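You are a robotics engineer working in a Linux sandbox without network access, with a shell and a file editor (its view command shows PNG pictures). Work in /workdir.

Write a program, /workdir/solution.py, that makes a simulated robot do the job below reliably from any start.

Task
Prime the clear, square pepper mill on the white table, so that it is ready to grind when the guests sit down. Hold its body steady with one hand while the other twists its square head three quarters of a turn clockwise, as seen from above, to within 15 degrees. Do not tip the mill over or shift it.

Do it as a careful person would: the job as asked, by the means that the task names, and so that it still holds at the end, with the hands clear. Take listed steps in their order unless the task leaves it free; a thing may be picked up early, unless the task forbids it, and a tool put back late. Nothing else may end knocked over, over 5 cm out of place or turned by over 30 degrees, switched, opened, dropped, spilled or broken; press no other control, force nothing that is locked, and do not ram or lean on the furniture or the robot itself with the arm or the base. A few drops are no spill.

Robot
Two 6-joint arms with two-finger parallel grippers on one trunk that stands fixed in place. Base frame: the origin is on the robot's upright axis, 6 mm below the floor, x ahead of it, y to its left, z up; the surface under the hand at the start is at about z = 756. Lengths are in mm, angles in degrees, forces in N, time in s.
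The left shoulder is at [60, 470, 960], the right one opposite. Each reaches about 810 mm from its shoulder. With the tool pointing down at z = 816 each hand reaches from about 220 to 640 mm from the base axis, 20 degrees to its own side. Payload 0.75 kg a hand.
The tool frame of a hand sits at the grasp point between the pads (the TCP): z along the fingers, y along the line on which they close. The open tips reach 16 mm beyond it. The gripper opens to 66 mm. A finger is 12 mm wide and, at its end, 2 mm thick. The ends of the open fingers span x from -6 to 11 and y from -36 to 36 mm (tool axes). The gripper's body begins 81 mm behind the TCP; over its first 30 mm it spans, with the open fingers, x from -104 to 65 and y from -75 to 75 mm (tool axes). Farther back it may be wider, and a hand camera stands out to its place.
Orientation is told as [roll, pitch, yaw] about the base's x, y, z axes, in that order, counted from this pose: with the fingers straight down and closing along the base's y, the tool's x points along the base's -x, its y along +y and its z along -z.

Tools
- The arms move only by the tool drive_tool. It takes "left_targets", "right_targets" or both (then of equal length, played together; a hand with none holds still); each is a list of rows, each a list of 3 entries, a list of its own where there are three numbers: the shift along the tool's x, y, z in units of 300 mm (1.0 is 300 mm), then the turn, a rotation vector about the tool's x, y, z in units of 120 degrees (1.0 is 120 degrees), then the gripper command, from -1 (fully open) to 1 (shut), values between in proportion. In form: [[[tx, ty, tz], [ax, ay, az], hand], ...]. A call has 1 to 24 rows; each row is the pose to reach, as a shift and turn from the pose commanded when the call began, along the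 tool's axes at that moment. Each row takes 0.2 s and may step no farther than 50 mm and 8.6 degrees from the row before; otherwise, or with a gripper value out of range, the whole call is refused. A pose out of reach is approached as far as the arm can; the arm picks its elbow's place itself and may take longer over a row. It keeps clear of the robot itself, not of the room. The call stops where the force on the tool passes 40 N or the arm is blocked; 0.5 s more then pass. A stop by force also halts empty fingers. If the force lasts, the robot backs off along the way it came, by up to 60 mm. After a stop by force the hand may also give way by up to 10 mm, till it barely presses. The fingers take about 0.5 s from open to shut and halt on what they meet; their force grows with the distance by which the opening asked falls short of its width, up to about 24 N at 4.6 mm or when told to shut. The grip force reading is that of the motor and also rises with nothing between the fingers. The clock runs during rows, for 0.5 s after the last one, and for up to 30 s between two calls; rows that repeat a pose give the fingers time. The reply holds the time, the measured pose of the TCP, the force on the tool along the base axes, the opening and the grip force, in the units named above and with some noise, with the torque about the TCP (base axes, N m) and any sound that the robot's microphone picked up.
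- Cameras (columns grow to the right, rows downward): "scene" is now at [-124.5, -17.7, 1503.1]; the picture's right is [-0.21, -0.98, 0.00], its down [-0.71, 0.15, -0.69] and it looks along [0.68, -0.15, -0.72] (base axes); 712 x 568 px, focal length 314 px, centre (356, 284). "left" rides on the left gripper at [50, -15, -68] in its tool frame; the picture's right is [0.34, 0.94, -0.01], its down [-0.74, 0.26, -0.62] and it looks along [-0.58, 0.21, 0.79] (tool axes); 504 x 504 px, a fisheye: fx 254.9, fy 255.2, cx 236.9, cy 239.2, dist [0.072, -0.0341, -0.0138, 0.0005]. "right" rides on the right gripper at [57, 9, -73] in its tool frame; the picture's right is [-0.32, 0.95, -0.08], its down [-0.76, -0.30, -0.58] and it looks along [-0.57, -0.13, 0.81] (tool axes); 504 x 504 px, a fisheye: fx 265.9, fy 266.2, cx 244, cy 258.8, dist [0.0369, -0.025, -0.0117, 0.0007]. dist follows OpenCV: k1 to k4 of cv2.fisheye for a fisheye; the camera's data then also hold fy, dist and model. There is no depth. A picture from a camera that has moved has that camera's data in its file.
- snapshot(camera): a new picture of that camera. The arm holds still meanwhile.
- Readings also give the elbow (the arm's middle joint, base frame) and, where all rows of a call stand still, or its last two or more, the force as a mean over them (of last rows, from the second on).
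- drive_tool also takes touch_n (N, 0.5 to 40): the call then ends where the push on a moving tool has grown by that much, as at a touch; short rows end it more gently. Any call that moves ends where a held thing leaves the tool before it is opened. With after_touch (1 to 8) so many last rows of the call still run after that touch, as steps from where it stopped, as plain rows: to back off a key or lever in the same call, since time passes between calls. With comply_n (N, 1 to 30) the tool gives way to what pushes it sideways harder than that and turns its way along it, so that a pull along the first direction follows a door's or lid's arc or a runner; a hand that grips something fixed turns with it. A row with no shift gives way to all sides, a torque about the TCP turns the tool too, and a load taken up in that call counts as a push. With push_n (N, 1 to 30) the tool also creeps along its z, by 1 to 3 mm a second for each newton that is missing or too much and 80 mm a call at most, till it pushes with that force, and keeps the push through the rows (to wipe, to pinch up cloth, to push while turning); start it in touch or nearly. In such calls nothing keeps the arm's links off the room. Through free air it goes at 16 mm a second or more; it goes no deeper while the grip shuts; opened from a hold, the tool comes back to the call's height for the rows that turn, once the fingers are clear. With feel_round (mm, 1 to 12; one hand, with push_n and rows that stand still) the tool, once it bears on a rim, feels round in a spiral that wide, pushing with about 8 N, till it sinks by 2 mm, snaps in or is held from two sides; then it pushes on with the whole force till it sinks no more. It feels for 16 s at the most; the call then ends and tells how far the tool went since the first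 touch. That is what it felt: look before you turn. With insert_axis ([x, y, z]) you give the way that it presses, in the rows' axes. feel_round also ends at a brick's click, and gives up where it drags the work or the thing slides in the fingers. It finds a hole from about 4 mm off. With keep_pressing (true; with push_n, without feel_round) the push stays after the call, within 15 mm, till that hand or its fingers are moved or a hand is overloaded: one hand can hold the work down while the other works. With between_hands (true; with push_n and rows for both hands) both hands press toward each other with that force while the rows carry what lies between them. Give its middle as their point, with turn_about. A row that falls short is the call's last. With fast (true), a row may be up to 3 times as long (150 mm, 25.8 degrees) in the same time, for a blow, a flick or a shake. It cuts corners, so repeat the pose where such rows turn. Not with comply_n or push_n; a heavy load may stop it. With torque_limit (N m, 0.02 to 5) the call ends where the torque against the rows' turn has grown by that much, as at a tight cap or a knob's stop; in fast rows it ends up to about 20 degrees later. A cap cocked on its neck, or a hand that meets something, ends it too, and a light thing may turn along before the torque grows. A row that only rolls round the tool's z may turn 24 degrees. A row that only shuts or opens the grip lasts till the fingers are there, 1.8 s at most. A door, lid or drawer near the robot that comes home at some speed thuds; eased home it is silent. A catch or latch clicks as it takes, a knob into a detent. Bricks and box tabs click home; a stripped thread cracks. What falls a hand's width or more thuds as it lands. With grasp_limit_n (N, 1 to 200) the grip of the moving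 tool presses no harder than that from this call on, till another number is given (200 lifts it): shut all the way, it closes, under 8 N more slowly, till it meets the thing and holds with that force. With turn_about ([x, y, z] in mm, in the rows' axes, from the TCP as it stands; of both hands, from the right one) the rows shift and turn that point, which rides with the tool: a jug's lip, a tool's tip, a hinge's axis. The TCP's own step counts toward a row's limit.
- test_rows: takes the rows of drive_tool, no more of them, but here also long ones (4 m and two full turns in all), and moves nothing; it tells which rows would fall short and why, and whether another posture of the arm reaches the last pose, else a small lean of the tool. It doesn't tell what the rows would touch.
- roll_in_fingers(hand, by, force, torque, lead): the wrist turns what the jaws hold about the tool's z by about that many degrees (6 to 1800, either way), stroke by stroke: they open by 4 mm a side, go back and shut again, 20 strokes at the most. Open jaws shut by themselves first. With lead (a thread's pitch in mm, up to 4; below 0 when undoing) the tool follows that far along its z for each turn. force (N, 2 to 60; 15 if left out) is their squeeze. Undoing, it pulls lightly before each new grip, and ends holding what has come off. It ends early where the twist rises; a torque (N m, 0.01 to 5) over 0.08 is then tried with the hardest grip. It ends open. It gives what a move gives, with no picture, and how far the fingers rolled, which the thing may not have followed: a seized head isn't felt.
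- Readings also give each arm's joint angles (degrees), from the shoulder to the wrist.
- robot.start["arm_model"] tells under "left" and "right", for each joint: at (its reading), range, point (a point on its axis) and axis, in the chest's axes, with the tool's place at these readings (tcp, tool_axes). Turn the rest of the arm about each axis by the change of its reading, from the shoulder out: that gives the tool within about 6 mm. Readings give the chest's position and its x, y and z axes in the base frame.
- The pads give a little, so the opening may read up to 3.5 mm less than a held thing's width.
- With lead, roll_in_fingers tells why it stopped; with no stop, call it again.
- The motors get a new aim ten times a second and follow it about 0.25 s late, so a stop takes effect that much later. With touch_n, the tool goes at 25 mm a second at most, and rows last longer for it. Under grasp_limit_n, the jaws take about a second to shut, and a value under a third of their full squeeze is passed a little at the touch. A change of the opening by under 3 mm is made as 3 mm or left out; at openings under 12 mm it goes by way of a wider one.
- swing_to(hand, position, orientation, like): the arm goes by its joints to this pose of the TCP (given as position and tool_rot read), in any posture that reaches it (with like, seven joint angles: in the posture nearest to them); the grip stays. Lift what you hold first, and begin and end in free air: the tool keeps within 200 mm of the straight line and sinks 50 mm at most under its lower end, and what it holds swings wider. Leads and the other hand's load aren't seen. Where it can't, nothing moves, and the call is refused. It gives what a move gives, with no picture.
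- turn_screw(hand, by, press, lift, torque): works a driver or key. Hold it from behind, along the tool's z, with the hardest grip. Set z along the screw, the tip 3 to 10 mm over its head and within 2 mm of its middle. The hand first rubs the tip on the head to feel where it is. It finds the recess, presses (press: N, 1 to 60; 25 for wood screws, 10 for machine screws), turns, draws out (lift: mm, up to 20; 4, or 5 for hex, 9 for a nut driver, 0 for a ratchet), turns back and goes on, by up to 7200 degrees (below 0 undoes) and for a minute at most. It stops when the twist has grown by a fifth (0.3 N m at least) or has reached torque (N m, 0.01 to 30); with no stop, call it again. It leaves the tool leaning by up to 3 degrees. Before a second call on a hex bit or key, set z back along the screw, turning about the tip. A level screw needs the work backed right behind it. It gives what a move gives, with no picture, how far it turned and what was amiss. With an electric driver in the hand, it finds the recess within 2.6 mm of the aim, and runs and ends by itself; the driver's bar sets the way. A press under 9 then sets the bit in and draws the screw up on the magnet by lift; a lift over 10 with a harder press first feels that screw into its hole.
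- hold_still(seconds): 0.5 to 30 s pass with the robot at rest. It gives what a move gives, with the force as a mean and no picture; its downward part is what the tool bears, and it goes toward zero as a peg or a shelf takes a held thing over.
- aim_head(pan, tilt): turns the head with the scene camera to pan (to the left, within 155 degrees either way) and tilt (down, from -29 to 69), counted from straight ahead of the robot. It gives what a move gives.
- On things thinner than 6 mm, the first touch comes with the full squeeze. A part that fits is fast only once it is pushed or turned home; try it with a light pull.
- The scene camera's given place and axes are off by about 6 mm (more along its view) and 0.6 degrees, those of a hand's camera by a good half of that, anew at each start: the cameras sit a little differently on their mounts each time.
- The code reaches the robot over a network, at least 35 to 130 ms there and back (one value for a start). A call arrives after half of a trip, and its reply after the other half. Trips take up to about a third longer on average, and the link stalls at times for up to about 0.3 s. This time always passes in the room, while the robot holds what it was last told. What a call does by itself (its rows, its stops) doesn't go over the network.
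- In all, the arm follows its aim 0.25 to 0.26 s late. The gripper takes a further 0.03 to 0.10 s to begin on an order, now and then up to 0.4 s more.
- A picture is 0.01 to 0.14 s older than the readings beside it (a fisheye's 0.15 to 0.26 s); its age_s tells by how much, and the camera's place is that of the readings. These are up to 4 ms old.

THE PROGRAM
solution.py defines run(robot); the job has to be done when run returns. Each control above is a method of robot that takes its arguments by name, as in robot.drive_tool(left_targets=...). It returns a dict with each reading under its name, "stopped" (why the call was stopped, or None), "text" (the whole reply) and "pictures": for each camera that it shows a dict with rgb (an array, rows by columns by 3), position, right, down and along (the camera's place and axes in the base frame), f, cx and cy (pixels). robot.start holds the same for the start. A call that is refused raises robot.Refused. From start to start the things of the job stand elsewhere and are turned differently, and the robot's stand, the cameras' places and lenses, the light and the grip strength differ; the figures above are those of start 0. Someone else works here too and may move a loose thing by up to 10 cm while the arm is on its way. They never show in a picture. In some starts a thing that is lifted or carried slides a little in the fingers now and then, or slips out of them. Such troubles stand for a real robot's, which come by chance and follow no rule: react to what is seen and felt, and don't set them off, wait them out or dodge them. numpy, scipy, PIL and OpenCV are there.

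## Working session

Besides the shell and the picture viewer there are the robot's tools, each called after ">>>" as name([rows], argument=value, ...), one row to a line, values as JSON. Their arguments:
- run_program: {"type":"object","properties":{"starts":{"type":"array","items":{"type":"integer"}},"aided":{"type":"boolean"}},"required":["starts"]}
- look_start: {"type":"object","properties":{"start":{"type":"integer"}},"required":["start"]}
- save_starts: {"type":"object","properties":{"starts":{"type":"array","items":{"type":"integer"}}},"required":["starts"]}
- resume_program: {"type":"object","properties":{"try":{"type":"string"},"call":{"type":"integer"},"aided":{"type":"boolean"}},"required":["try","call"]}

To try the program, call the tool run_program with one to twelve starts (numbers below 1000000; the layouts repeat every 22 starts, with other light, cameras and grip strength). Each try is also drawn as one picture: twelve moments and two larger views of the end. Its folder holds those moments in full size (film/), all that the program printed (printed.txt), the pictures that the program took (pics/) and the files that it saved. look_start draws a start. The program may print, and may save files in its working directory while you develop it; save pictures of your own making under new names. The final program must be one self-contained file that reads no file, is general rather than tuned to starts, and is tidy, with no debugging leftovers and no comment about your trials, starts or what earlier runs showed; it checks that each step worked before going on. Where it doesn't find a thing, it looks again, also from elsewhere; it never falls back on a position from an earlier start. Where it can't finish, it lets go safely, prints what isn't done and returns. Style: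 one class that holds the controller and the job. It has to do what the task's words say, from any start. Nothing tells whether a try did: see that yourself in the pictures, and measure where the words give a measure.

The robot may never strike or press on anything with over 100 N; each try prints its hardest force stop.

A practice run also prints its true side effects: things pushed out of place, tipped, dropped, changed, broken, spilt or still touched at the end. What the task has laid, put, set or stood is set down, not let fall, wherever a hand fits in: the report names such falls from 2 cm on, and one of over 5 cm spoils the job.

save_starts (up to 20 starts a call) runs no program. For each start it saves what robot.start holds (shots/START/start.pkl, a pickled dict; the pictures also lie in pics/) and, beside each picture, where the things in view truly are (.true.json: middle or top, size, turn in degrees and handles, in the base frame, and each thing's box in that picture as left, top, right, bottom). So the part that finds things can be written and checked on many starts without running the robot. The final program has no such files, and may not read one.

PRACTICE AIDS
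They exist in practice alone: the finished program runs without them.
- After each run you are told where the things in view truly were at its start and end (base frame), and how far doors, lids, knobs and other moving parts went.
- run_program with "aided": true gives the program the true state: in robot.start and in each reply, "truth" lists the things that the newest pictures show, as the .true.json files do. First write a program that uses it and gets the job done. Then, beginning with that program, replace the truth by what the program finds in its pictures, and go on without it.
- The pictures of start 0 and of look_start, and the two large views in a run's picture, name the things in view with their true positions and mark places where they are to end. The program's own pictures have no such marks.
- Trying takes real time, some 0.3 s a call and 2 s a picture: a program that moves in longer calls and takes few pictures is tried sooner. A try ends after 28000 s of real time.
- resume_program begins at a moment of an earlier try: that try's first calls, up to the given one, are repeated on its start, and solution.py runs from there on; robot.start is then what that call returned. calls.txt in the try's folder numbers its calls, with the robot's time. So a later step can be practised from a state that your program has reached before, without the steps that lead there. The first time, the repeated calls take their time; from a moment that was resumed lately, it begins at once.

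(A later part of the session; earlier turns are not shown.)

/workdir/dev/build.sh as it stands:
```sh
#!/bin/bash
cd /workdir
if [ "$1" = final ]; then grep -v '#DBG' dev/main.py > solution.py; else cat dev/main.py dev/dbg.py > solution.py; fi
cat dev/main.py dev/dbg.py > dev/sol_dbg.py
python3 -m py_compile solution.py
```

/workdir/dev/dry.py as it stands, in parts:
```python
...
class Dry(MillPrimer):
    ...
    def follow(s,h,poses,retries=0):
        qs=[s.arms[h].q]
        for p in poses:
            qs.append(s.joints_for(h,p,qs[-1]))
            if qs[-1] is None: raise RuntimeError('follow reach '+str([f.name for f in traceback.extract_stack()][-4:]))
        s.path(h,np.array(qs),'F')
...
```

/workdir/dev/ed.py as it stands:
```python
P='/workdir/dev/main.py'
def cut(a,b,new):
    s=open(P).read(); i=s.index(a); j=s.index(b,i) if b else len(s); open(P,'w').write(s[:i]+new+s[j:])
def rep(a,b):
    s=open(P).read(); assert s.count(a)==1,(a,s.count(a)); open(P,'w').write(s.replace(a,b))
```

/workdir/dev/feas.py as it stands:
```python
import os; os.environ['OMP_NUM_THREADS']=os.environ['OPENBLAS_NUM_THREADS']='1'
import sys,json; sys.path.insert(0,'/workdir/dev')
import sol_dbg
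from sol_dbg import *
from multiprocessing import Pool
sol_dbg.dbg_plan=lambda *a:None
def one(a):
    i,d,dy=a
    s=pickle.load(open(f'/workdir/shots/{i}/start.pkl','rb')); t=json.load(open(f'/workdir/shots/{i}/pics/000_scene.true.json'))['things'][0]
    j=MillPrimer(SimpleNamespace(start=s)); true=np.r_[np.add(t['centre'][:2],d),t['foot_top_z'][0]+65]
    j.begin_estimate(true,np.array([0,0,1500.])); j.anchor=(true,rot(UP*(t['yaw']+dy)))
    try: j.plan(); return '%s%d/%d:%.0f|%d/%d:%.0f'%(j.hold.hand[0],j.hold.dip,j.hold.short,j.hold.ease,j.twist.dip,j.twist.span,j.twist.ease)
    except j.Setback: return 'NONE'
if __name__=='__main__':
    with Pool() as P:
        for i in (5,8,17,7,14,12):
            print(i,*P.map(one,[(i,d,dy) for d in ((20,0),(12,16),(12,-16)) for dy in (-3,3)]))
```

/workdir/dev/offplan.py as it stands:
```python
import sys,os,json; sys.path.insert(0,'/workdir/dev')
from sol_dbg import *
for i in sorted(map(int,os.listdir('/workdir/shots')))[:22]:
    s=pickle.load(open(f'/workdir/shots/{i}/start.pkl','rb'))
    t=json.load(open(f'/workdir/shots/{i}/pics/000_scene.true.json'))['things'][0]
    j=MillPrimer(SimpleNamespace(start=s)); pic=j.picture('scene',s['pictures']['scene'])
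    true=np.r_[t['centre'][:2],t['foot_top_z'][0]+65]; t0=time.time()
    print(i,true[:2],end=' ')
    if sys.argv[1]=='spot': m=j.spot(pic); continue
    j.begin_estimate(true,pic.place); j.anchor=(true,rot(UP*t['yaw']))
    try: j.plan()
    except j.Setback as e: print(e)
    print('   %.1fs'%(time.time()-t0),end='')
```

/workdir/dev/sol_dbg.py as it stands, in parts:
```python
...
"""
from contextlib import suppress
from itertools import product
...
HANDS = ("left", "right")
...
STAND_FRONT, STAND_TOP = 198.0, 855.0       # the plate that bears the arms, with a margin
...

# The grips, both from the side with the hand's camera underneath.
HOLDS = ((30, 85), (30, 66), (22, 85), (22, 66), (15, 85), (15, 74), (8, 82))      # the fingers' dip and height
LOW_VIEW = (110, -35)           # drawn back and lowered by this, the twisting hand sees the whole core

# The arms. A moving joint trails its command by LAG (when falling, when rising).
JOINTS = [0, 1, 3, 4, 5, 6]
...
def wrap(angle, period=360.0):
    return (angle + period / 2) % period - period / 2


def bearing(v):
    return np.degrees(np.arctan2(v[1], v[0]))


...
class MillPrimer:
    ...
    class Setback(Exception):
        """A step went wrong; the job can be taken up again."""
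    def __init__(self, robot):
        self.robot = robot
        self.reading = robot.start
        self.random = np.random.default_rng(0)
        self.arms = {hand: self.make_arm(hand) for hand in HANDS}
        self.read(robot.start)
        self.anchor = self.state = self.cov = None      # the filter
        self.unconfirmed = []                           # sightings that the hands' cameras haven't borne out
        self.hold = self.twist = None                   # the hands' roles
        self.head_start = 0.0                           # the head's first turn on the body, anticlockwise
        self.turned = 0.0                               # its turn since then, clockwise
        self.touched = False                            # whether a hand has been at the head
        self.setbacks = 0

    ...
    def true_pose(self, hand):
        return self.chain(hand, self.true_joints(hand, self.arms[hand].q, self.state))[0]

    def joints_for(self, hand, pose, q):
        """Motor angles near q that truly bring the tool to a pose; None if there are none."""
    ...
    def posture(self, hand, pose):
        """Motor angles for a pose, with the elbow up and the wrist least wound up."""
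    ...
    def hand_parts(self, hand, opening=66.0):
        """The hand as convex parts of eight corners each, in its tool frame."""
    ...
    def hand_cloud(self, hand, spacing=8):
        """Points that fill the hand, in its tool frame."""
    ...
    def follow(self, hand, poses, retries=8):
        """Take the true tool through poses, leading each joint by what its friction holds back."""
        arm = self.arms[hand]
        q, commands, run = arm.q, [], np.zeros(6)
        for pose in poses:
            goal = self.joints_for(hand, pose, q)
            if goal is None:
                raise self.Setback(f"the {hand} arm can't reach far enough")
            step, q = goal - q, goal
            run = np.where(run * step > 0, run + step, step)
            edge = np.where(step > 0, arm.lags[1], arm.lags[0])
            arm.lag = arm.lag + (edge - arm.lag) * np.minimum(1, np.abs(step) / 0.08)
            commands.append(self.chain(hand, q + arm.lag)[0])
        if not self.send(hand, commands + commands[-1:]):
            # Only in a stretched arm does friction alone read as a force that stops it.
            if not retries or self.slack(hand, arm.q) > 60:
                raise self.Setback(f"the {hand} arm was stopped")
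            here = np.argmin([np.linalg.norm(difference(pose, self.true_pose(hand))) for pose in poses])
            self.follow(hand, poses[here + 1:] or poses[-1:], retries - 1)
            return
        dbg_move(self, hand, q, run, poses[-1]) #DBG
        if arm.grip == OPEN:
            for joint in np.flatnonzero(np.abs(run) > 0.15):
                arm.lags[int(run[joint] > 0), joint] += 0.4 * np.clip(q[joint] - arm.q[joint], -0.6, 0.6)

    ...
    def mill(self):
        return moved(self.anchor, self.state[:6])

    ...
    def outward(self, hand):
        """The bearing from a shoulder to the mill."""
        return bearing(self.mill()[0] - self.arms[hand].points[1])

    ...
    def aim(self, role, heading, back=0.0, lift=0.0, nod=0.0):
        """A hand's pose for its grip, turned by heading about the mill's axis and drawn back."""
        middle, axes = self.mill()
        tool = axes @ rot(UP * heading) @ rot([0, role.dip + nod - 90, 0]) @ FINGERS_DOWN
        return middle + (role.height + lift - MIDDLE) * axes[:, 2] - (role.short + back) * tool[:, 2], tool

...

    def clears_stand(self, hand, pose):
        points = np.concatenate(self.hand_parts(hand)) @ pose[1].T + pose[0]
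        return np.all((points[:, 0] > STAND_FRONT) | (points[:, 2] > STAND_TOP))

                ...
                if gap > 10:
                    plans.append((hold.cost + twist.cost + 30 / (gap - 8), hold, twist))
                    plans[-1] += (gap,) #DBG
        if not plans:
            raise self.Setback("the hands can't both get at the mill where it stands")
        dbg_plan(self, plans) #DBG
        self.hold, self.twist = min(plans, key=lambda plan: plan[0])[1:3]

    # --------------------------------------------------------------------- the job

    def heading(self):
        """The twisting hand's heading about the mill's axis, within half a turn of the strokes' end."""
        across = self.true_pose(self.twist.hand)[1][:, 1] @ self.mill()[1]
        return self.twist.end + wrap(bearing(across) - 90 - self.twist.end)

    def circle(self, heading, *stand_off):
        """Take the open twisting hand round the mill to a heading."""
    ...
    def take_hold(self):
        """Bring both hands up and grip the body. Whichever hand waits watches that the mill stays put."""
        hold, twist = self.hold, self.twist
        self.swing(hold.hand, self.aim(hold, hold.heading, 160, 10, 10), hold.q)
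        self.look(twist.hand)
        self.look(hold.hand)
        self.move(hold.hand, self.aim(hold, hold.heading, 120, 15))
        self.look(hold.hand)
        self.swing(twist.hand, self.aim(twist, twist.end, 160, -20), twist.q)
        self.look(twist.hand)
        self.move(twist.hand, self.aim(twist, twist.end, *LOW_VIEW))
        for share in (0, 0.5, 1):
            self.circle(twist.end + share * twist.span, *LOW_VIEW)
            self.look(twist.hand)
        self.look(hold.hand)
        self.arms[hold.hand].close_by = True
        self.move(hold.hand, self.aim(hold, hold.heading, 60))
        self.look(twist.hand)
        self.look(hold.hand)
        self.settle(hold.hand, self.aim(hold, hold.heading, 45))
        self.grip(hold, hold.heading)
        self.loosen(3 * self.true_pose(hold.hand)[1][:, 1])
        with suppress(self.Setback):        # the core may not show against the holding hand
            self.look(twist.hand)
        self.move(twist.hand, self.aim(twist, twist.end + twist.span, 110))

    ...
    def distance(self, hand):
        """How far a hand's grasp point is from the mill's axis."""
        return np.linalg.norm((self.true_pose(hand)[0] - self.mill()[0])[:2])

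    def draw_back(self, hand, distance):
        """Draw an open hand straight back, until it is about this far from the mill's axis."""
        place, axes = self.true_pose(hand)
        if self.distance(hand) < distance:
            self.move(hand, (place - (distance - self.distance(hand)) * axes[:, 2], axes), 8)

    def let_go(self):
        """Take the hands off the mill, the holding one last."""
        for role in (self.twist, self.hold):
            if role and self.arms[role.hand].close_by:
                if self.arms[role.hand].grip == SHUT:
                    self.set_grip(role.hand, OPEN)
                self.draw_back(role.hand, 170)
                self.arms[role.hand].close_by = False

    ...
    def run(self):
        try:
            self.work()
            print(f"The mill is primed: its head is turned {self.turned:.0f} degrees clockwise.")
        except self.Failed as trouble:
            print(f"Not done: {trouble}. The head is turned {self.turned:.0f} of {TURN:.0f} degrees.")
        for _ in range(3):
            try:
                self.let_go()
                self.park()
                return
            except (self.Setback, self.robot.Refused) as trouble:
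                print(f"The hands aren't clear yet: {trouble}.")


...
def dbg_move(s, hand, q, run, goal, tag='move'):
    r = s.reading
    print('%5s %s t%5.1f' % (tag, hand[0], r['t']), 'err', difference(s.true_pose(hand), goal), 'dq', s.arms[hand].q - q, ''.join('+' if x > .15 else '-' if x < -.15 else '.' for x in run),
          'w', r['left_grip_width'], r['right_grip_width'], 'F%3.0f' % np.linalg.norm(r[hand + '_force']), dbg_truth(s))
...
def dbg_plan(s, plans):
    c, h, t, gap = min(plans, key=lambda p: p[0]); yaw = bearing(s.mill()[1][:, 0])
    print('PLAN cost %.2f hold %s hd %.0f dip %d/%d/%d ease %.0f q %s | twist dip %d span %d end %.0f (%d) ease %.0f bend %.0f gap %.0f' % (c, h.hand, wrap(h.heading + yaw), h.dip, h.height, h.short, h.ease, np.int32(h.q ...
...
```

```bash
cd /workdir/dev && python3 - <<'EOF'
from ed import *
cut('# The grips, both from','# The arms. A moving','''# The grips, both from the side with the hand's camera underneath: the holding fingers' dip
# and height, and the places on the way in (drawn back, lifted, nodded) that look at the mill.
HOLDS = ((30, 85), (30, 66), (22, 85), (22, 66), (15, 85), (15, 74), (8, 82))
HOLD_FAR, HOLD_MIDWAY, HOLD_NEAR = (160, 10, 10), (120, 15, 0), (60, 0, 0)
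TWIST_FAR, TWIST_NEAR = (160, -20, 0), (110, -35, 0)

''')
cut('    def clears_stand(self','    # --------------------------------------------------------------------- the job','''    def can_pass(self, role, aims):
        """Whether a hand gets from its grip through these places, within reach and clear of the robot's stand."""
        q, corners = role.q, np.concatenate(self.hand_parts(role.hand))
        for place, axes in (self.aim(role, *aim) for aim in aims):
            q = self.joints_for(role.hand, (place, axes), q)
            x, _, z = (corners @ axes.T + place).T
            if self.ease(role.hand, q) <= 0 or np.any((x < STAND_FRONT) & (z < STAND_TOP)):
                return False
        return True

    def holds(self, hand):
        """The ways in which a hand can hold the body."""
        yaw = bearing(self.mill()[1][:, 0])
        for heading in (0, 90, 180, 270):
            if abs(wrap(yaw + heading - self.outward(hand))) > 90:
                continue
            way_in = [(heading, *stand_off) for stand_off in (HOLD_NEAR, HOLD_MIDWAY, HOLD_FAR)]
            for (dip, height), short in product(HOLDS, (5, 11, 17)):
                role = SimpleNamespace(hand=hand, heading=heading, dip=dip, height=height, short=short)
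                role.q = self.posture(hand, self.aim(role, heading))
                ease = self.ease(hand, role.q)
                if ease > 0 and abs(role.q[4]) > 12 and self.can_pass(role, way_in):
                    role.cost = 15 / ease + (short / 17) ** 3 - 0.01 * dip + 0.5 * self.tried["hold", hand, dip]
                    role.ease = ease #DBG
                    yield role

    def twists(self, hand):
        """The arcs through which a hand can carry the head: from the heading end + span down to end."""
        straight = wrap(self.outward(hand) - bearing(self.mill()[1][:, 0]))
        headings = {i: 5 * (round(straight / 5) + i) for i in range(-22, 23)}
        for dip, (short, span) in product((32, 24, 15), ((6, 90), (12, 80), (14, 70))):
            grip = SimpleNamespace(hand=hand, dip=dip, height=148 - 0.15 * dip, short=short, span=span)
            joints = {0: self.posture(hand, self.aim(grip, headings[0]))}
            if joints[0] is None or abs(joints[0][4]) < 10:
                continue
            for i in sorted(headings, key=abs)[1:]:
                last = joints[i - np.sign(i)]
                joints[i] = None if last is None else self.joints_for(hand, self.aim(grip, headings[i]), last)
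            eases = {i: self.ease(hand, q) for i, q in joints.items()}
            cost = 8 / (abs(joints[0][4]) - 5) + 0.01 * (90 - span) ** 2 + 0.5 * self.tried["twist", hand, dip]
            for i, end in headings.items():
                role = SimpleNamespace(**vars(grip), end=end, q=joints[i])
                ease = min(eases.get(i + k, 0) for k in range(span // 5 + 1))
                way_in = [(end, *TWIST_FAR)] + [(h, *TWIST_NEAR) for h in np.linspace(end, end + span, 6)]
                if ease > 0 and self.can_pass(role, way_in):
                    role.cost = cost + 30 / ease + 0.3 * (end % 90 != 0)
                    role.ease, role.bend = ease, joints[0][4] #DBG
                    yield role

    def plan(self):
        """Share the work between the hands so that both reach well and keep clear of each other."""
        plans = []
        for holder, twister in (HANDS, HANDS[::-1]):
            tree, cloud = cKDTree(self.hand_cloud(holder)), self.hand_cloud(twister)
            pairs = product(self.holds(holder), self.twists(twister))
            for hold, twist in sorted(pairs, key=lambda pair: pair[0].cost + pair[1].cost):
                if plans and hold.cost + twist.cost + 0.7 > min(plan[0] for plan in plans):
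                    break
                side = wrap(hold.heading - twist.end - twist.span / 2)
                if abs(side) < twist.span / 2 + 55:
                    continue
                place, axes = self.aim(hold, hold.heading)
                nearest = self.aim(twist, twist.end + twist.span * (side > 0))
                points = (cloud @ nearest[1].T + nearest[0] - place) @ axes
                gap = min(tree.query(points, distance_upper_bound=50)[0].min(), 50)
                if gap > 10:
                    plans.append((hold.cost + twist.cost + 30 / (gap - 8), hold, twist))
                    plans[-1] += (gap,) #DBG
        if not plans:
            raise self.Setback("the hands can't both get at the mill where it stands")
        dbg_plan(self, plans) #DBG
        self.hold, self.twist = min(plans, key=lambda plan: plan[0])[1:3]
        self.tried.update([("hold", self.hold.hand, self.hold.dip), ("twist", self.twist.hand, self.twist.dip)])

''')
rep('from contextlib','from collections import Counter\nfrom contextlib')
rep('''        self.hold = self.twist = None                   # the hands' roles
''','''        self.hold = self.twist = None                   # the hands' roles
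        self.tried = Counter()                          # grips planned so far; a new plan prefers others
''')
rep('self.aim(hold, hold.heading, 160, 10, 10)','self.aim(hold, hold.heading, *HOLD_FAR)')
rep('self.aim(hold, hold.heading, 120, 15)','self.aim(hold, hold.heading, *HOLD_MIDWAY)')
rep('self.aim(hold, hold.heading, 60)','self.aim(hold, hold.heading, *HOLD_NEAR)')
rep('self.aim(twist, twist.end, 160, -20)','self.aim(twist, twist.end, *TWIST_FAR)')
rep('twist.end, *LOW_VIEW)','twist.end, *TWIST_NEAR)')
rep('twist.span, *LOW_VIEW)','twist.span, *TWIST_NEAR)')
cut('    def draw_back(self','    def let_go(self','''    def draw_back(self, hand, distance):
        """Draw an open hand straight back to about this far from the mill's axis, or as far as its arm allows."""
        place, axes = self.true_pose(hand)
        q, poses = self.arms[hand].q, []
        for back in np.arange(8, distance - self.distance(hand) + 4, 8):
            pose = (place - back * axes[:, 2], axes)
            q = self.joints_for(hand, pose, q)
            if q is None:
                break
            poses.append(pose)
        self.follow(hand, poses)

''')
rep("        dbg_move(self, hand, q, run, poses[-1]) #DBG","        if poses: dbg_move(self, hand, q, run, poses[-1]) #DBG")
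EOF
cd ..; sed -i "s/; pic=j.picture('scene',s\['pictures'\]\['scene'\])/; j.robot.snapshot=lambda camera:s; pic=j.picture('scene')/" dev/offplan.py; bash dev/build.sh final; python3 dev/dry.py $(seq 0 21) | grep -v "STROKE\|swings" | sed -E 's/ q \[[^]]*\]//; s/The mill is primed: its head is turned//; s/degrees clockwise.//; s/ *follows min table.other.slack.limit//' | tr '\n' ' ' | sed -E 's/ ([0-9]+ (PLAN|Not))/\n\1/g' | cut -c1-200; echo; python3 dev/feas.py
```

```text
0 PLAN cost 2.77 hold left hd -85 dip 8/82/5 ease 78 | twist dip 15 span 90 end 5 (0) ease 42 bend -25 gap 28  270   [ 42.6  31.6  50.0  14.4] max step 15.0
1 PLAN cost 2.09 hold right hd 82 dip 8/82/5 ease 58 | twist dip 15 span 90 end -98 (0) ease 176 bend -47 gap 28  270   [ 41.3  23.4  79.4  11.2] max step 12.0
2 Not done: the mill stands beyond the left arm's reach and may not be shifted. The head is turned 0 of 270 degrees.
3 PLAN cost 3.40 hold left hd -65 dip 8/82/5 ease 128 | twist dip 15 span 80 end 25 (0) ease 51 bend -31 gap 29  270   [ 39.9  31.2  58.8  17.3] max step 13.0
4 PLAN cost 2.15 hold right hd 82 dip 8/82/5 ease 81 | twist dip 15 span 90 end -98 (0) ease 117 bend -39 gap 28  270   [ 44.2  27.9 115.2  15.0] max step 12.0
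5 PLAN cost 4.38 hold left hd -65 dip 8/82/5 ease 176 | twist dip 15 span 80 end 25 (0) ease 21 bend -20 gap 29  270   [ 37.7  38.0  29.6   9.7] max step 17.0
6 PLAN cost 2.60 hold left hd -85 dip 8/82/5 ease 72 | twist dip 15 span 90 end 5 (0) ease 53 bend -28 gap 28  270   [ 42.9  30.8  60.7  13.5] max step 14.0
7 PLAN cost 4.43 hold left hd -70 dip 8/82/5 ease 84 | twist dip 15 span 80 end 15 (85) ease 31 bend -25 gap 26  270   [ 43.7  26.0  38.7  12.4] max step 15.0
8 PLAN cost 2.60 hold left hd -98 dip 22/66/11 ease 26 | twist dip 15 span 90 end 22 (30) ease 126 bend -49 gap 32  270   [ 48.4  27.5  37.8   5.8] max step 12.0
9 PLAN cost 2.36 hold right hd 78 dip 8/82/5 ease 105 | twist dip 15 span 90 end -102 (0) ease 66 bend -33 gap 28  270   [ 39.4  30.3  73.7  19.0] max step 13.0
10 Not done: the mill stands beyond the left arm's reach and may not be shifted. The head is turned 0 of 270 degrees.
11 PLAN cost 2.08 hold right hd 80 dip 8/82/5 ease 118 | twist dip 15 span 90 end -100 (0) ease 120 bend -39 gap 28  270   [ 45.1  29.9 128.0  21.1] max step 12.0
12 PLAN cost 2.63 hold right hd 75 dip 8/82/5 ease 35 | twist dip 15 span 90 end -105 (0) ease 63 bend -37 gap 28  270   [ 48.3  24.9  55.7   7.3] max step 13.0
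13 PLAN cost 2.03 hold left hd -92 dip 22/66/5 ease 152 | twist dip 24 span 90 end 18 (20) ease 150 bend -30 gap 31  270   [ 44.1  30.5 158.4  26.8] max step 16.0
14 PLAN cost 3.42 hold left hd -80 dip 8/82/11 ease 55 | twist dip 15 span 90 end 5 (85) ease 39 bend -27 gap 28  270   [ 44.6  26.9  47.4  10.7] max step 15.0
15 PLAN cost 2.29 hold right hd 95 dip 22/66/5 ease 77 | twist dip 15 span 90 end -105 (70) ease 82 bend -37 gap 30  270   [ 50.1  30.1  85.3  15.0] max step 13.0
16 PLAN cost 2.00 hold left hd -80 dip 8/82/5 ease 159 | twist dip 15 span 90 end 10 (0) ease 144 bend -41 gap 28  270   [ 36.8  30.8 152.2  25.3] max step 12.0
17 PLAN cost 6.83 hold left hd -72 dip 8/82/11 ease 69 | twist dip 15 span 80 end 8 (80) ease 12 bend -18 gap 24  270   [ 45.0  23.5  19.5   6.6] max step 18.0
18 PLAN cost 2.14 hold right hd 85 dip 8/82/5 ease 104 | twist dip 15 span 90 end -95 (0) ease 113 bend -35 gap 28  270   [ 43.0  29.9 121.0  18.9] max step 13.0
19 PLAN cost 1.93 hold left hd -95 dip 22/66/5 ease 123 | twist dip 24 span 90 end 15 (20) ease 209 bend -37 gap 31  270   [ 41.1  27.7 140.1  22.0] max step 15.0
20 PLAN cost 2.13 hold left hd -80 dip 8/82/5 ease 127 | twist dip 15 span 90 end 10 (0) ease 132 bend -38 gap 27  270   [ 35.4  25.8 139.6  22.7] max step 13.0
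21 PLAN cost 2.76 hold right hd 102 dip 22/66/5 ease 33 | twist dip 15 span 90 end -92 (75) ease 71 bend -29 gap 29  270   [ 49.7  31.3  40.7   7.3] max step 14.0 

5 l8/5:180|15/80:17 l8/5:184|15/80:16 l8/5:177|15/80:11 l8/5:174|15/80:8 l8/5:180|15/80:34 l8/5:183|15/80:31
8 r15/5:165|15/80:21 l22/11:14|15/90:103 l22/11:15|15/90:108 l22/5:33|15/90:122 r15/5:172|15/80:10 l22/17:12|15/90:127
17 l8/5:39|15/70:17 l8/11:60|15/70:14 l8/5:54|15/70:15 l8/11:73|15/70:13 l8/11:44|15/80:16 l8/17:64|15/80:14
7 l8/5:61|15/80:26 l8/11:78|15/80:23 l8/5:74|15/80:25 l8/11:91|15/80:22 l8/5:59|15/80:24 l8/5:71|15/80:21
14 l8/11:22|15/90:34 l8/5:37|15/80:34 l8/11:40|15/90:34 l8/5:54|15/80:33 l15/11:31|15/90:33 l8/11:40|15/90:29
12 r8/5:23|15/90:34 r15/11:23|15/90:54 r15/11:32|15/90:46 r15/11:16|15/90:67 r8/5:43|15/90:36 r8/5:29|15/90:56
```

```bash
cd /workdir && wc -l solution.py && bash dev/build.sh final && python -m pyflakes solution.py; awk 'length>120' solution.py | head; cat dev/sum.sh; ls
```

```text
970 solution.py
#!/bin/bash
for d in $(ls -d /workdir/runs/$1_start* | sort -V); do echo "== $(basename $d)"; grep -E "TURN|REFUSED|SHORT|INJECT|primed|PLAN|YAW|STOP|LOST|over|Error|Failed|Setback|done" $d/printed.txt | sed 's/stopped in row.*measured one//' | cut -c1-190; grep -E '^ look' $d/printed.txt | grep -v LOST | python3 -c "
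import sys,re
print('  looks',' '.join('%s%.0f/%s'%(l.split()[1],sum(float(x)**2 for x in re.search(r'\[(.*?)\]',l).group(1).split()[:3])**.5,re.search(r'surprise (\d+)',l).group(1)) for l in sys.stdin))"; done
__pycache__
dev
pics
runs
shots
solution.py
start0
python3.13: No module named pyflakes
```

```bash
cd /workdir && sed -n 1,480p solution.py
```

```text
"""Prime the square pepper mill: one hand holds its body, the other turns its head.

The head is turned in strokes about the mill's axis, with a new grip for each. As the
motor readings miss the hands' true places, a Kalman filter learns the arms' errors along
with the mill's pose from every picture of the mill. Lengths in mm, angles in degrees.
"""
from collections import Counter
from contextlib import suppress
from itertools import product
from types import SimpleNamespace

import cv2
import numpy as np
from scipy.ndimage import gaussian_filter1d, map_coordinates
from scipy.spatial import cKDTree
from scipy.spatial.transform import Rotation

TURN = 270.0                    # clockwise, seen from above
TOLERANCE = 15.0
HANDS = ("left", "right")
UP = np.array([0.0, 0.0, 1.0])
FINGERS_DOWN = np.diag([-1.0, 1.0, -1.0])
OPEN, SHUT = -1.0, 1.0
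TABLE_HEIGHT = 756.0            # roughly; where the search begins
STAND_FRONT, STAND_TOP = 198.0, 855.0       # the plate that bears the arms, with a margin

# The mill, from its foot: a clear body and head, a dark core on a steel ring, a knob.
HALF_WIDTH, ROUNDING = 25.0, 3.0
BODY_TOP, HEAD_BOTTOM, HEAD_TOP, KNOB_TOP = 125.0, 127.0, 158.0, 174.0
CORE_RADIUS, CORE_BOTTOM, CORE_TOP = 16.0, 18.0, 108.0
MIDDLE = 65.0                   # height of the point that the mill's pose refers to
YAWS = np.arange(0.0, 90.0, 2.5)

# The grips, both from the side with the hand's camera underneath: the holding fingers' dip
# and height, and the places on the way in (drawn back, lifted, nodded) that look at the mill.
HOLDS = ((30, 85), (30, 66), (22, 85), (22, 66), (15, 85), (15, 74), (8, 82))
HOLD_FAR, HOLD_MIDWAY, HOLD_NEAR = (160, 10, 10), (120, 15, 0), (60, 0, 0)
TWIST_FAR, TWIST_NEAR = (160, -20, 0), (110, -35, 0)

# The arms. A moving joint trails its command by LAG (when falling, when rising).
JOINTS = [0, 1, 3, 4, 5, 6]
LAG = np.array([[-0.22, -2.55, -0.7, -0.1, -0.45, -0.3], [0.15, -0.2, 0.2, 0.2, 0.0, 0.2]])
FULL_MOMENT = np.array([1.0, 610.0, 360.0, 60.0, 70.0, 9.0])    # of the arm's weight, kg mm
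FINGER_OUTLINE = np.array([[-17.6, 37.8, -25], [-3.1, 33.8, 16], [7.5, 34, 16], [12.5, 50.5, -15]])

# The filter's state: the mill's shift and turn, then for each arm the joints' zero
# errors, their sag under the full moment, and the camera's shift and turn on its bracket.
ARM_STATE = {"left": 6, "right": 24}
ARM_MEAN = np.r_[np.zeros(6), 0, 0.6, 0.4, 0.3, 0.3, 0, np.zeros(6)]
ARM_SPREAD = np.r_[1.3, 1.3, 1.3, 3.5, 2.5, 2.5, 0.01, 0.4, 0.4, 0.6, 0.6, 0.3, 3.5, 3.5, 4, 0.5, 0.5, 0.5]
SAMPLES = 7                     # points along one piece of an edge


def unit(v):
    return v / np.linalg.norm(v, axis=-1, keepdims=True)


def rot(vector):
    return cv2.Rodrigues(np.radians(np.asarray(vector, float)))[0]


def rotvec(matrix):
    return np.degrees(Rotation.from_matrix(matrix).as_rotvec())


def wrap(angle, period=360.0):
    return (angle + period / 2) % period - period / 2


def bearing(v):
    return np.degrees(np.arctan2(v[1], v[0]))


def moved(pose, step):
    """A pose (place, axes) after a shift and a turn, both along the base's axes."""
    return pose[0] + step[:3], rot(step[3:6]) @ pose[1]


def difference(pose, other):
    return np.r_[pose[0] - other[0], rotvec(pose[1] @ other[1].T)]


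def block(xs, ys, zs):
    return np.array([[x, y, z] for z in zs for y in ys for x in xs], float)


class MillPrimer:
    """The controller and the job."""

    class Failed(Exception):
        """The job can't be done."""

    class Setback(Exception):
        """A step went wrong; the job can be taken up again."""

    def __init__(self, robot):
        self.robot = robot
        self.reading = robot.start
        self.random = np.random.default_rng(0)
        self.arms = {hand: self.make_arm(hand) for hand in HANDS}
        self.read(robot.start)
        self.anchor = self.state = self.cov = None      # the filter
        self.unconfirmed = []                           # sightings that the hands' cameras haven't borne out
        self.hold = self.twist = None                   # the hands' roles
        self.tried = Counter()                          # grips planned so far; a new plan prefers others
        self.head_start = 0.0                           # the head's first turn on the body, anticlockwise
        self.turned = 0.0                               # its turn since then, clockwise
        self.touched = False                            # whether a hand has been at the head
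        self.setbacks = 0

    # ------------------------------------------------------------------ kinematics

    def make_arm(self, hand):
        start = self.robot.start
        model = start["arm_model"][hand]
        chest = np.array(start["chest position"])
        place, axes = self.read_pose(hand)
        return SimpleNamespace(
            at=np.array(model["at"])[JOINTS], limits=np.array(model["range"])[JOINTS],
            points=np.array(model["point"])[JOINTS] + chest, axes=unit(np.array(model["axis"])[JOINTS]),
            tool=(place, axes), camera=axes.T @ (start["pictures"][hand]["position"] - place),
            q=np.array(model["at"])[JOINTS], command=(place, axes), grip=OPEN, close_by=False,
            lags=LAG.copy(), lag=LAG.mean(0))

    def read_pose(self, hand):
        turn = Rotation.from_euler("xyz", self.reading[hand + "_tool_rot"], degrees=True)
        return np.array(self.reading[hand + "_position"], float), turn.as_matrix() @ FINGERS_DOWN

    def read(self, reply):
        """Take in a reply. The tool's pose tells the joints more finely than their readings do."""
        self.reading = reply
        for hand, arm in self.arms.items():
            rough = np.array(reply[hand + "_joint angles"], float)[JOINTS]
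            arm.q = rough + self.joint_step(hand, rough, self.read_pose(hand), damping=400)[0]

    def chain(self, hand, q):
        """The tool's pose, and the joints' points and axes, at these joint angles."""
        arm = self.arms[hand]
        turn, shift, points, axes = np.eye(3), np.zeros(3), [], []
        for point, axis, angle in zip(arm.points, arm.axes, q - arm.at):
            points.append(turn @ point + shift)
            axes.append(turn @ axis)
            turn = turn @ rot(axis * angle)
            shift = points[-1] - turn @ point
        return (turn @ arm.tool[0] + shift, turn @ arm.tool[1]), np.array(points), np.array(axes)

    def joint_step(self, hand, q, goal, damping=25):
        """One damped Newton step toward a pose, and how far off that pose is."""
        pose, points, axes = self.chain(hand, q)
        error = difference(goal, pose) * np.repeat([1, np.radians(200)], 3)
        jac = np.c_[np.cross(axes, pose[0] - points), 200 * axes].T
        step = np.degrees(np.linalg.solve(jac.T @ jac + damping * np.eye(6), jac.T @ error))
        return step, np.linalg.norm(error)

    def true_joints(self, hand, q, state):
        errors = ARM_MEAN if state is None else state[ARM_STATE[hand]:]
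        (place, tool), points, axes = self.chain(hand, q)
        moment = np.zeros(6)
        for mass, centre, n in ((0.8, (points[1] + points[2]) / 2, 2), (0.75, (points[2] + points[4]) / 2, 3),
                                (0.9, place + tool @ [-10, 0, -110], 6)):
            lever = centre - points[:n]
            moment[:n] += mass * (lever[:, 0] * axes[:n, 1] - lever[:, 1] * axes[:n, 0])
        return q + errors[:6] + errors[6:12] * moment / FULL_MOMENT

    def true_pose(self, hand):
        return self.chain(hand, self.true_joints(hand, self.arms[hand].q, self.state))[0]

    def joints_for(self, hand, pose, q):
        """Motor angles near q that truly bring the tool to a pose; None if there are none."""
        q = np.array(q, float)
        for _ in range(40):
            step, error = self.joint_step(hand, self.true_joints(hand, q, self.state), pose)
            if error < 0.2:
                limits = self.arms[hand].limits
                return q if np.all((q > limits[:, 0]) & (q < limits[:, 1])) else None
            q += step * min(1, 20 / np.abs(step).max())
        return None

    def posture(self, hand, pose):
        """Motor angles for a pose, with the elbow up and the wrist least wound up."""
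        arm = self.arms[hand]
        wrist = pose[0] - 200 * pose[1][:, 2]
        swing = wrap(bearing(wrist - arm.points[1]) - bearing(arm.points[4] - arm.points[1]))
        waist = arm.at[0] + swing * arm.axes[0, 2]
        found = [self.joints_for(hand, pose, [waist, 35, 80, 0, bend, 0]) for bend in (60, -60)]
        found = [q for q in found if q is not None]
        found += [np.r_[q[:3], wrap(q[3] + 180), -q[4], wrap(q[5] + 180)] for q in found]
        if not found:
            return None
        return self.joints_for(hand, pose, min(found, key=lambda q: abs(q[3]) + abs(q[5])))

    def slack(self, hand, q):
        """How far an arm is from its full stretch."""
        points = self.chain(hand, q)[1]
        return np.linalg.norm(points[[2, 4, 4]] - points[[1, 2, 1]], axis=1) @ [1, 1, -1]

    def hand_parts(self, hand, opening=66.0):
        """The hand as convex parts of eight corners each, in its tool frame."""
        finger = np.r_[block((-24, 16), (36, 68), (-55,)), block((-4, 8), (33, 36), (16,))]
        side = [finger, block((-24, 18), (36, 68), (-81, -55))]
        side = [part - [0, (66 - opening) / 2, 0] for part in side]
        return side + [part * [1, -1, 1] for part in side] + [
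            block((-26, 20), (-75, 75), (-105, -81)),
            block((-35, 25), (-27, 27), (-225, -105)),
            block((-65, -30), (-20, 20), (-135, -110)),
            block((-22, 22), (-22, 22), (-24, 1)) @ rot([0, 25, 0]).T + [-83, 0, -104],
            block((-11, 11), (-11, 11), (-20, 2)) + self.arms[hand].camera]

    def hand_cloud(self, hand, spacing=8):
        """Points that fill the hand, in its tool frame."""
        clouds = []
        for part in self.hand_parts(hand):
            corners = part.reshape(2, 2, 2, 3)
            counts = [int(np.abs(np.diff(corners, axis=k)).max() / spacing) + 2 for k in range(3)]
            blends = [np.linspace([1, 0], [0, 1], n) for n in counts]
            clouds.append(np.einsum("ai,bj,ck,ijkx->abcx", *blends, corners).reshape(-1, 3))
        return np.concatenate(clouds)

    # ---------------------------------------------------------------------- motion

    def send(self, hand, poses):
        """Command a series of poses, in as many rows and calls as that takes; False after a stop."""
        arm = self.arms[hand]
        way, last = [], arm.command
        for pose in poses:
            step = difference(pose, last)
            n = int(max(np.linalg.norm(step[:3]) / 48, np.linalg.norm(step[3:]) / 8.3)) + 1
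            way += [moved(last, step * k / n) for k in range(1, n + 1)]
            last = pose
        for first in range(0, len(way), 24):
            part = way[first:first + 24]
            axes = arm.command[1]
            steps = [difference(pose, arm.command) for pose in part]
            rows = [[(s[:3] @ axes / 300).tolist(), (s[3:] @ axes / 120).tolist(), arm.grip] for s in steps]
            self.read(self.robot.drive_tool(**{hand + "_targets": rows}))
            arm.command = part[-1]
            if not self.reading["stopped"] and "out of reach" in self.reading["text"]:
                arm.command = self.chain(hand, arm.q + arm.lag)[0]
                raise self.Setback(f"the {hand} arm fell short")
            if self.reading["stopped"]:
                arm.command = self.read_pose(hand)
                return False
        return True

    def follow(self, hand, poses, retries=8):
        """Take the true tool through poses, leading each joint by what its friction holds back."""
        arm = self.arms[hand]
        q, commands, run = arm.q, [], np.zeros(6)
        for pose in poses:
            goal = self.joints_for(hand, pose, q)
            if goal is None:
                raise self.Setback(f"the {hand} arm can't reach far enough")
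            step, q = goal - q, goal
            run = np.where(run * step > 0, run + step, step)
            edge = np.where(step > 0, arm.lags[1], arm.lags[0])
            arm.lag = arm.lag + (edge - arm.lag) * np.minimum(1, np.abs(step) / 0.08)
            commands.append(self.chain(hand, q + arm.lag)[0])
        if not self.send(hand, commands + commands[-1:]):
            # Only in a stretched arm does friction alone read as a force that stops it.
            if not retries or self.slack(hand, arm.q) > 60:
                raise self.Setback(f"the {hand} arm was stopped")
            here = np.argmin([np.linalg.norm(difference(pose, self.true_pose(hand))) for pose in poses])
            self.follow(hand, poses[here + 1:] or poses[-1:], retries - 1)
            return
        if arm.grip == OPEN:
            for joint in np.flatnonzero(np.abs(run) > 0.15):
                arm.lags[int(run[joint] > 0), joint] += 0.4 * np.clip(q[joint] - arm.q[joint], -0.6, 0.6)

    def move(self, hand, goal, stride=15.0):
        """Go straight to a pose."""
        start = self.true_pose(hand)
        step = difference(goal, start)
        n = int(max(np.linalg.norm(step[:3]) / stride, np.linalg.norm(step[3:]) / 4)) + 1
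        self.follow(hand, [moved(start, step * k / n) for k in range(1, n + 1)])

    def settle(self, hand, goal, stride=15.0):
        """Go to a pose and trim what is left of the error."""
        for _ in range(4):
            self.move(hand, goal, stride)
            error = np.abs(difference(goal, self.true_pose(hand))[:3] @ goal[1])
            if np.all(error < [2.5, 1.5, 3]):
                return
        if np.any(error > [9, 5, 9]):
            raise self.Setback(f"the {hand} hand doesn't get to its place")

    def clearance(self, hand, way):
        """How near a hand comes to the mill or the other hand on a way through these joint angles."""
        def points(name, qs):
            cloud = self.hand_cloud(name, 25)
            return np.concatenate([cloud @ axes.T + place for (place, axes), _, _ in
                                   (self.chain(name, q) for q in qs)])

        other = HANDS[hand == "left"]
        swept = points(hand, np.linspace(way[:-1], way[1:], 9).reshape(-1, 6))
        gap = cKDTree(points(other, [self.arms[other].q])).query(swept, distance_upper_bound=100)[0].min()
        if self.anchor is None:
            return gap
        x, y, z = (swept - self.mill()[0]).T
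        return min(gap, np.hypot(np.maximum(np.hypot(x, y) - 35, 0), np.maximum(z + MIDDLE - KNOB_TOP, 0)).min())

    def swing(self, hand, pose, like=None):
        """Go by the joints to a pose in free air, by a detour where the direct way is narrow or refused."""
        arm = self.arms[hand]
        goal = self.posture(hand, pose) if like is None else self.joints_for(hand, pose, like)
        if goal is None:
            raise self.Setback(f"the {hand} arm can't reach far enough")
        enough = min(70, self.clearance(hand, [arm.q, arm.q]), self.clearance(hand, [goal, goal])) - 5
        ways = [[goal]] + [[(arm.q + goal) / 2 + [aside, -back, 0.7 * back, 0, 0, 0], goal]
                           for back in (12, 24, 36) for aside in (0, 14, -14)]
        while ways:
            gaps = [min(self.clearance(hand, [arm.q] + way), enough) for way in ways]
            if max(gaps) < min(enough, 35):
                break
            with suppress(self.robot.Refused):
                for q in ways.pop(np.argmax(gaps)):
                    self.swing_joints(hand, q)
                return
        raise self.Setback(f"the {hand} arm finds no free way")

    def swing_joints(self, hand, q):
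        arm = self.arms[hand]
        lag = np.where(q > arm.q, arm.lags[1], arm.lags[0])
        place, axes = self.chain(hand, q + lag)[0]
        angles = Rotation.from_matrix(axes @ FINGERS_DOWN).as_euler("xyz", degrees=True)
        self.read(self.robot.swing_to(hand=hand, position=place.tolist(), orientation=angles.tolist(),
                                      like=np.insert(q + lag, 2, 0).tolist()))
        arm.command, arm.lag = (place, axes), lag
        if self.reading["stopped"]:
            arm.command = self.read_pose(hand)
            raise self.Setback(f"the {hand} arm was stopped")

    def swing_both(self, poses):
        """Swing each hand to its pose; first the one that is more in the other's way."""
        def room(hand):
            return np.linalg.norm((self.true_pose(hand)[0] - poses[HANDS[hand == "left"]][0])[:2])

        for hand in sorted(HANDS, key=room):
            self.swing(hand, poses[hand])

    def set_grip(self, hand, grip):
        """Open or shut the fingers, with each joint resting midway in its friction."""
        arm = self.arms[hand]
        arm.grip, arm.lag = grip, arm.lags.mean(0)
        self.send(hand, [self.chain(hand, arm.q + arm.lag)[0]] * 4)
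        return self.reading[hand + "_grip_width"]

    # -------------------------------------------------------------------- pictures

    def picture(self, camera):
        """A new picture in grey, weighted to red, in which the core stands out best."""
        shot = self.robot.snapshot(camera=camera)["pictures"][camera]
        grey = cv2.GaussianBlur(np.asarray(shot["rgb"], np.float32) @ np.float32([0.6, 0.3, 0.1]), (0, 0), 0.6)
        usable = np.zeros(grey.shape, np.uint8)
        usable[3:-3, 3:-3] = 1
        if shot.get("dist") is not None:
            rows, cols = np.indices(grey.shape)
            usable[np.hypot(cols - shot["cx"], rows - shot["cy"]) > 1.03 * shot["f"]] = 0
        pic = SimpleNamespace(
            camera=camera, grey=grey, log=np.log(grey + 12), usable=usable, dist=shot.get("dist"),
            place=np.array(shot["position"], float), axes=np.array([shot["right"], shot["down"], shot["along"]]).T,
            focal=np.array([shot["f"], shot.get("fy", shot["f"])]), centre=np.array([shot["cx"], shot["cy"]]) - 0.5)
        if camera in HANDS:
            pic.q, pic.tool = self.arms[camera].q, self.read_pose(camera)
        return pic

    @staticmethod
    def project(pic, points):
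        local = (points - pic.place) @ pic.axes
        if pic.dist is None:
            return pic.centre + pic.focal * local[..., :2] / np.maximum(local[..., 2:], 1)
        radius = np.linalg.norm(local[..., :2], axis=-1, keepdims=True) + 1e-9
        angle = np.arctan2(radius, local[..., 2:])
        bent = angle * np.polyval(np.r_[pic.dist[::-1], 1], angle ** 2)
        return pic.centre + pic.focal * local[..., :2] * bent / radius

    @staticmethod
    def pixel(image, at):
        index = np.clip(np.rint(at), 0, [image.shape[1] - 1, image.shape[0] - 1]).astype(int)
        return image[index[..., 1], index[..., 0]]

    def as_seen(self, pic, pose, state):
        """Where a true pose appears to be, going by the place that is given for a picture's camera."""
        if pic.camera not in HANDS:
            return pose
        hand, mount = pic.camera, self.arms[pic.camera].camera
        bracket = state[ARM_STATE[hand] + 12:][:6]
        place, axes = self.chain(hand, self.true_joints(hand, pic.q, state))[0]
        turn = pic.tool[1] @ (axes @ rot(bracket[3:])).T
        lens = place + axes @ (mount + bracket[:3])
        return pic.tool[0] + pic.tool[1] @ mount + turn @ (pose[0] - lens), turn @ pose[1]

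    def mask_hands(self, pic):
        """Rule out the pixels that show a hand."""
        for hand in HANDS:
            place, axes = self.as_seen(pic, self.true_pose(hand), self.state)
            parts = self.hand_parts(hand, self.reading[hand + "_grip_width"])
            for part in parts[:4] if hand == pic.camera else parts:
                corners = part @ axes.T + place
                if pic.camera not in (hand, "scene"):
                    if ((corners.mean(0) - self.mill()[0]) * (self.mill()[0] - pic.place))[:2].sum() > 0:
                        continue
                points = np.linspace(corners[:4], corners[4:], 6).reshape(-1, 3)
                points = points[unit(points - pic.place) @ pic.axes[:, 2] > 0.3]
                if len(points) > 2:
                    hull = cv2.convexHull(np.int32(self.project(pic, points)))
                    cv2.fillConvexPoly(pic.usable, hull, 0)
                    cv2.polylines(pic.usable, [hull], True, 0, 7)

    # ---------------------------------------------------------- fitting the outline

    def core_score(self, pic, middles, axis, gap):
        """How much each of these places looks like the mill's dark core, at most 0.6."""
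        feet = middles - MIDDLE * axis
        height = ((pic.place - feet) @ axis)[:, None]
        front = pic.place - feet - height * axis
        distance = np.maximum(np.linalg.norm(front, axis=1, keepdims=True), 40)
        front = front / distance
        across = np.cross(axis, front)
        slope = np.clip((height - BODY_TOP) / (distance - HALF_WIDTH), 0, 2)
        dark_top = np.minimum(CORE_TOP, BODY_TOP - 27 * slope)     # seen through the head, the core is pale
        cos = CORE_RADIUS / distance

        def upward(point):
            ray = unit(point - pic.place)
            return gap * unit(axis - (ray @ axis)[:, None] * ray)

        pairs = []
        for side in (-1, 1):
            normal = cos * front + side * np.sqrt(1 - cos ** 2) * across
            for share in np.linspace(0.06, 0.94, 8):
                point = feet + (CORE_BOTTOM + share * (dark_top - CORE_BOTTOM)) * axis + CORE_RADIUS * normal
                pairs.append((point - gap * normal, point + gap * normal))
        for angle in (-0.5, 0, 0.5):
            rim = CORE_RADIUS * (np.cos(angle) * front + np.sin(angle) * across)
            low = feet + CORE_BOTTOM * axis + rim
            high = feet + CORE_TOP * axis + np.where(height > CORE_TOP, -rim, rim)
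            dark = high - axis * np.maximum(0, CORE_TOP - BODY_TOP + 48 * slope)
            pairs += [(low + upward(low), low - upward(low)), (dark - upward(dark), high + upward(high))]
        at = self.project(pic, np.array(pairs))
        inner, outer = self.pixel(pic.log, at).swapaxes(0, 1)
        seen = self.pixel(pic.usable, at).all(1)
        shade = (inner * seen).sum(0) / np.maximum(seen.sum(0), 1)
        score = np.clip(outer - inner, -0.2, 0.6) - np.clip(np.abs(inner - shade) - 0.15, 0, 0.6)
        return (score * seen).sum(0) / (0.75 * seen.sum(0) + 0.25 * len(pairs))

    @staticmethod
    def line(start, end, pieces):
        share = (np.arange(pieces * SAMPLES)[:, None] + 0.5) / (pieces * SAMPLES)
        return (start + share * (end - start)).reshape(pieces, SAMPLES, 3)

    def core_edges(self, eye):
        """The core's sides and lower rim as seen from eye, which is told from the mill's foot."""
        front, distance = np.arctan2(eye[1], eye[0]), np.hypot(eye[0], eye[1])
        span = np.arccos(CORE_RADIUS / distance)

        def rim(angle, z):
            return np.stack([CORE_RADIUS * np.cos(front + angle), CORE_RADIUS * np.sin(front + angle),
                             z + 0 * angle], -1)

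        edges = [self.line(rim(span, CORE_BOTTOM + 4), rim(span, CORE_TOP - 4), 8),
                 self.line(rim(-span, CORE_TOP - 4), rim(-span, CORE_BOTTOM + 4), 8),
                 rim(np.linspace(-0.7, 0.7, 3 * SAMPLES) * span, CORE_BOTTOM).reshape(3, SAMPLES, 3)]
        return [(piece - MIDDLE * UP, 0.15) for edge in edges for piece in edge]

    def box_edges(self, eye, bottom, top, turn=0.0):
        """The edges of a rounded box that show from eye: pieces, each with how vague it is."""
        faces = np.array([[1, 0, 0], [0, 1, 0], [-1, 0, 0], [0, -1, 0]]) @ rot(UP * turn).T
        facing = faces @ eye > HALF_WIDTH
        flat = HALF_WIDTH - ROUNDING
        edges = []

        def add(start, end, outward, pieces, on_outline):
            normal = unit(np.cross(end - start, start - eye) if on_outline else outward)
            normal = normal * ROUNDING * np.sign(normal @ outward)
            edges.extend((piece - MIDDLE * UP, 0.35 if on_outline else 1.0)
                         for piece in self.line(start + normal, end + normal, pieces))

        for i in range(4):
            face, along = faces[i], faces[(i + 1) % 4]
            corner, half = flat * (face + along), (flat - 2) * along
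```

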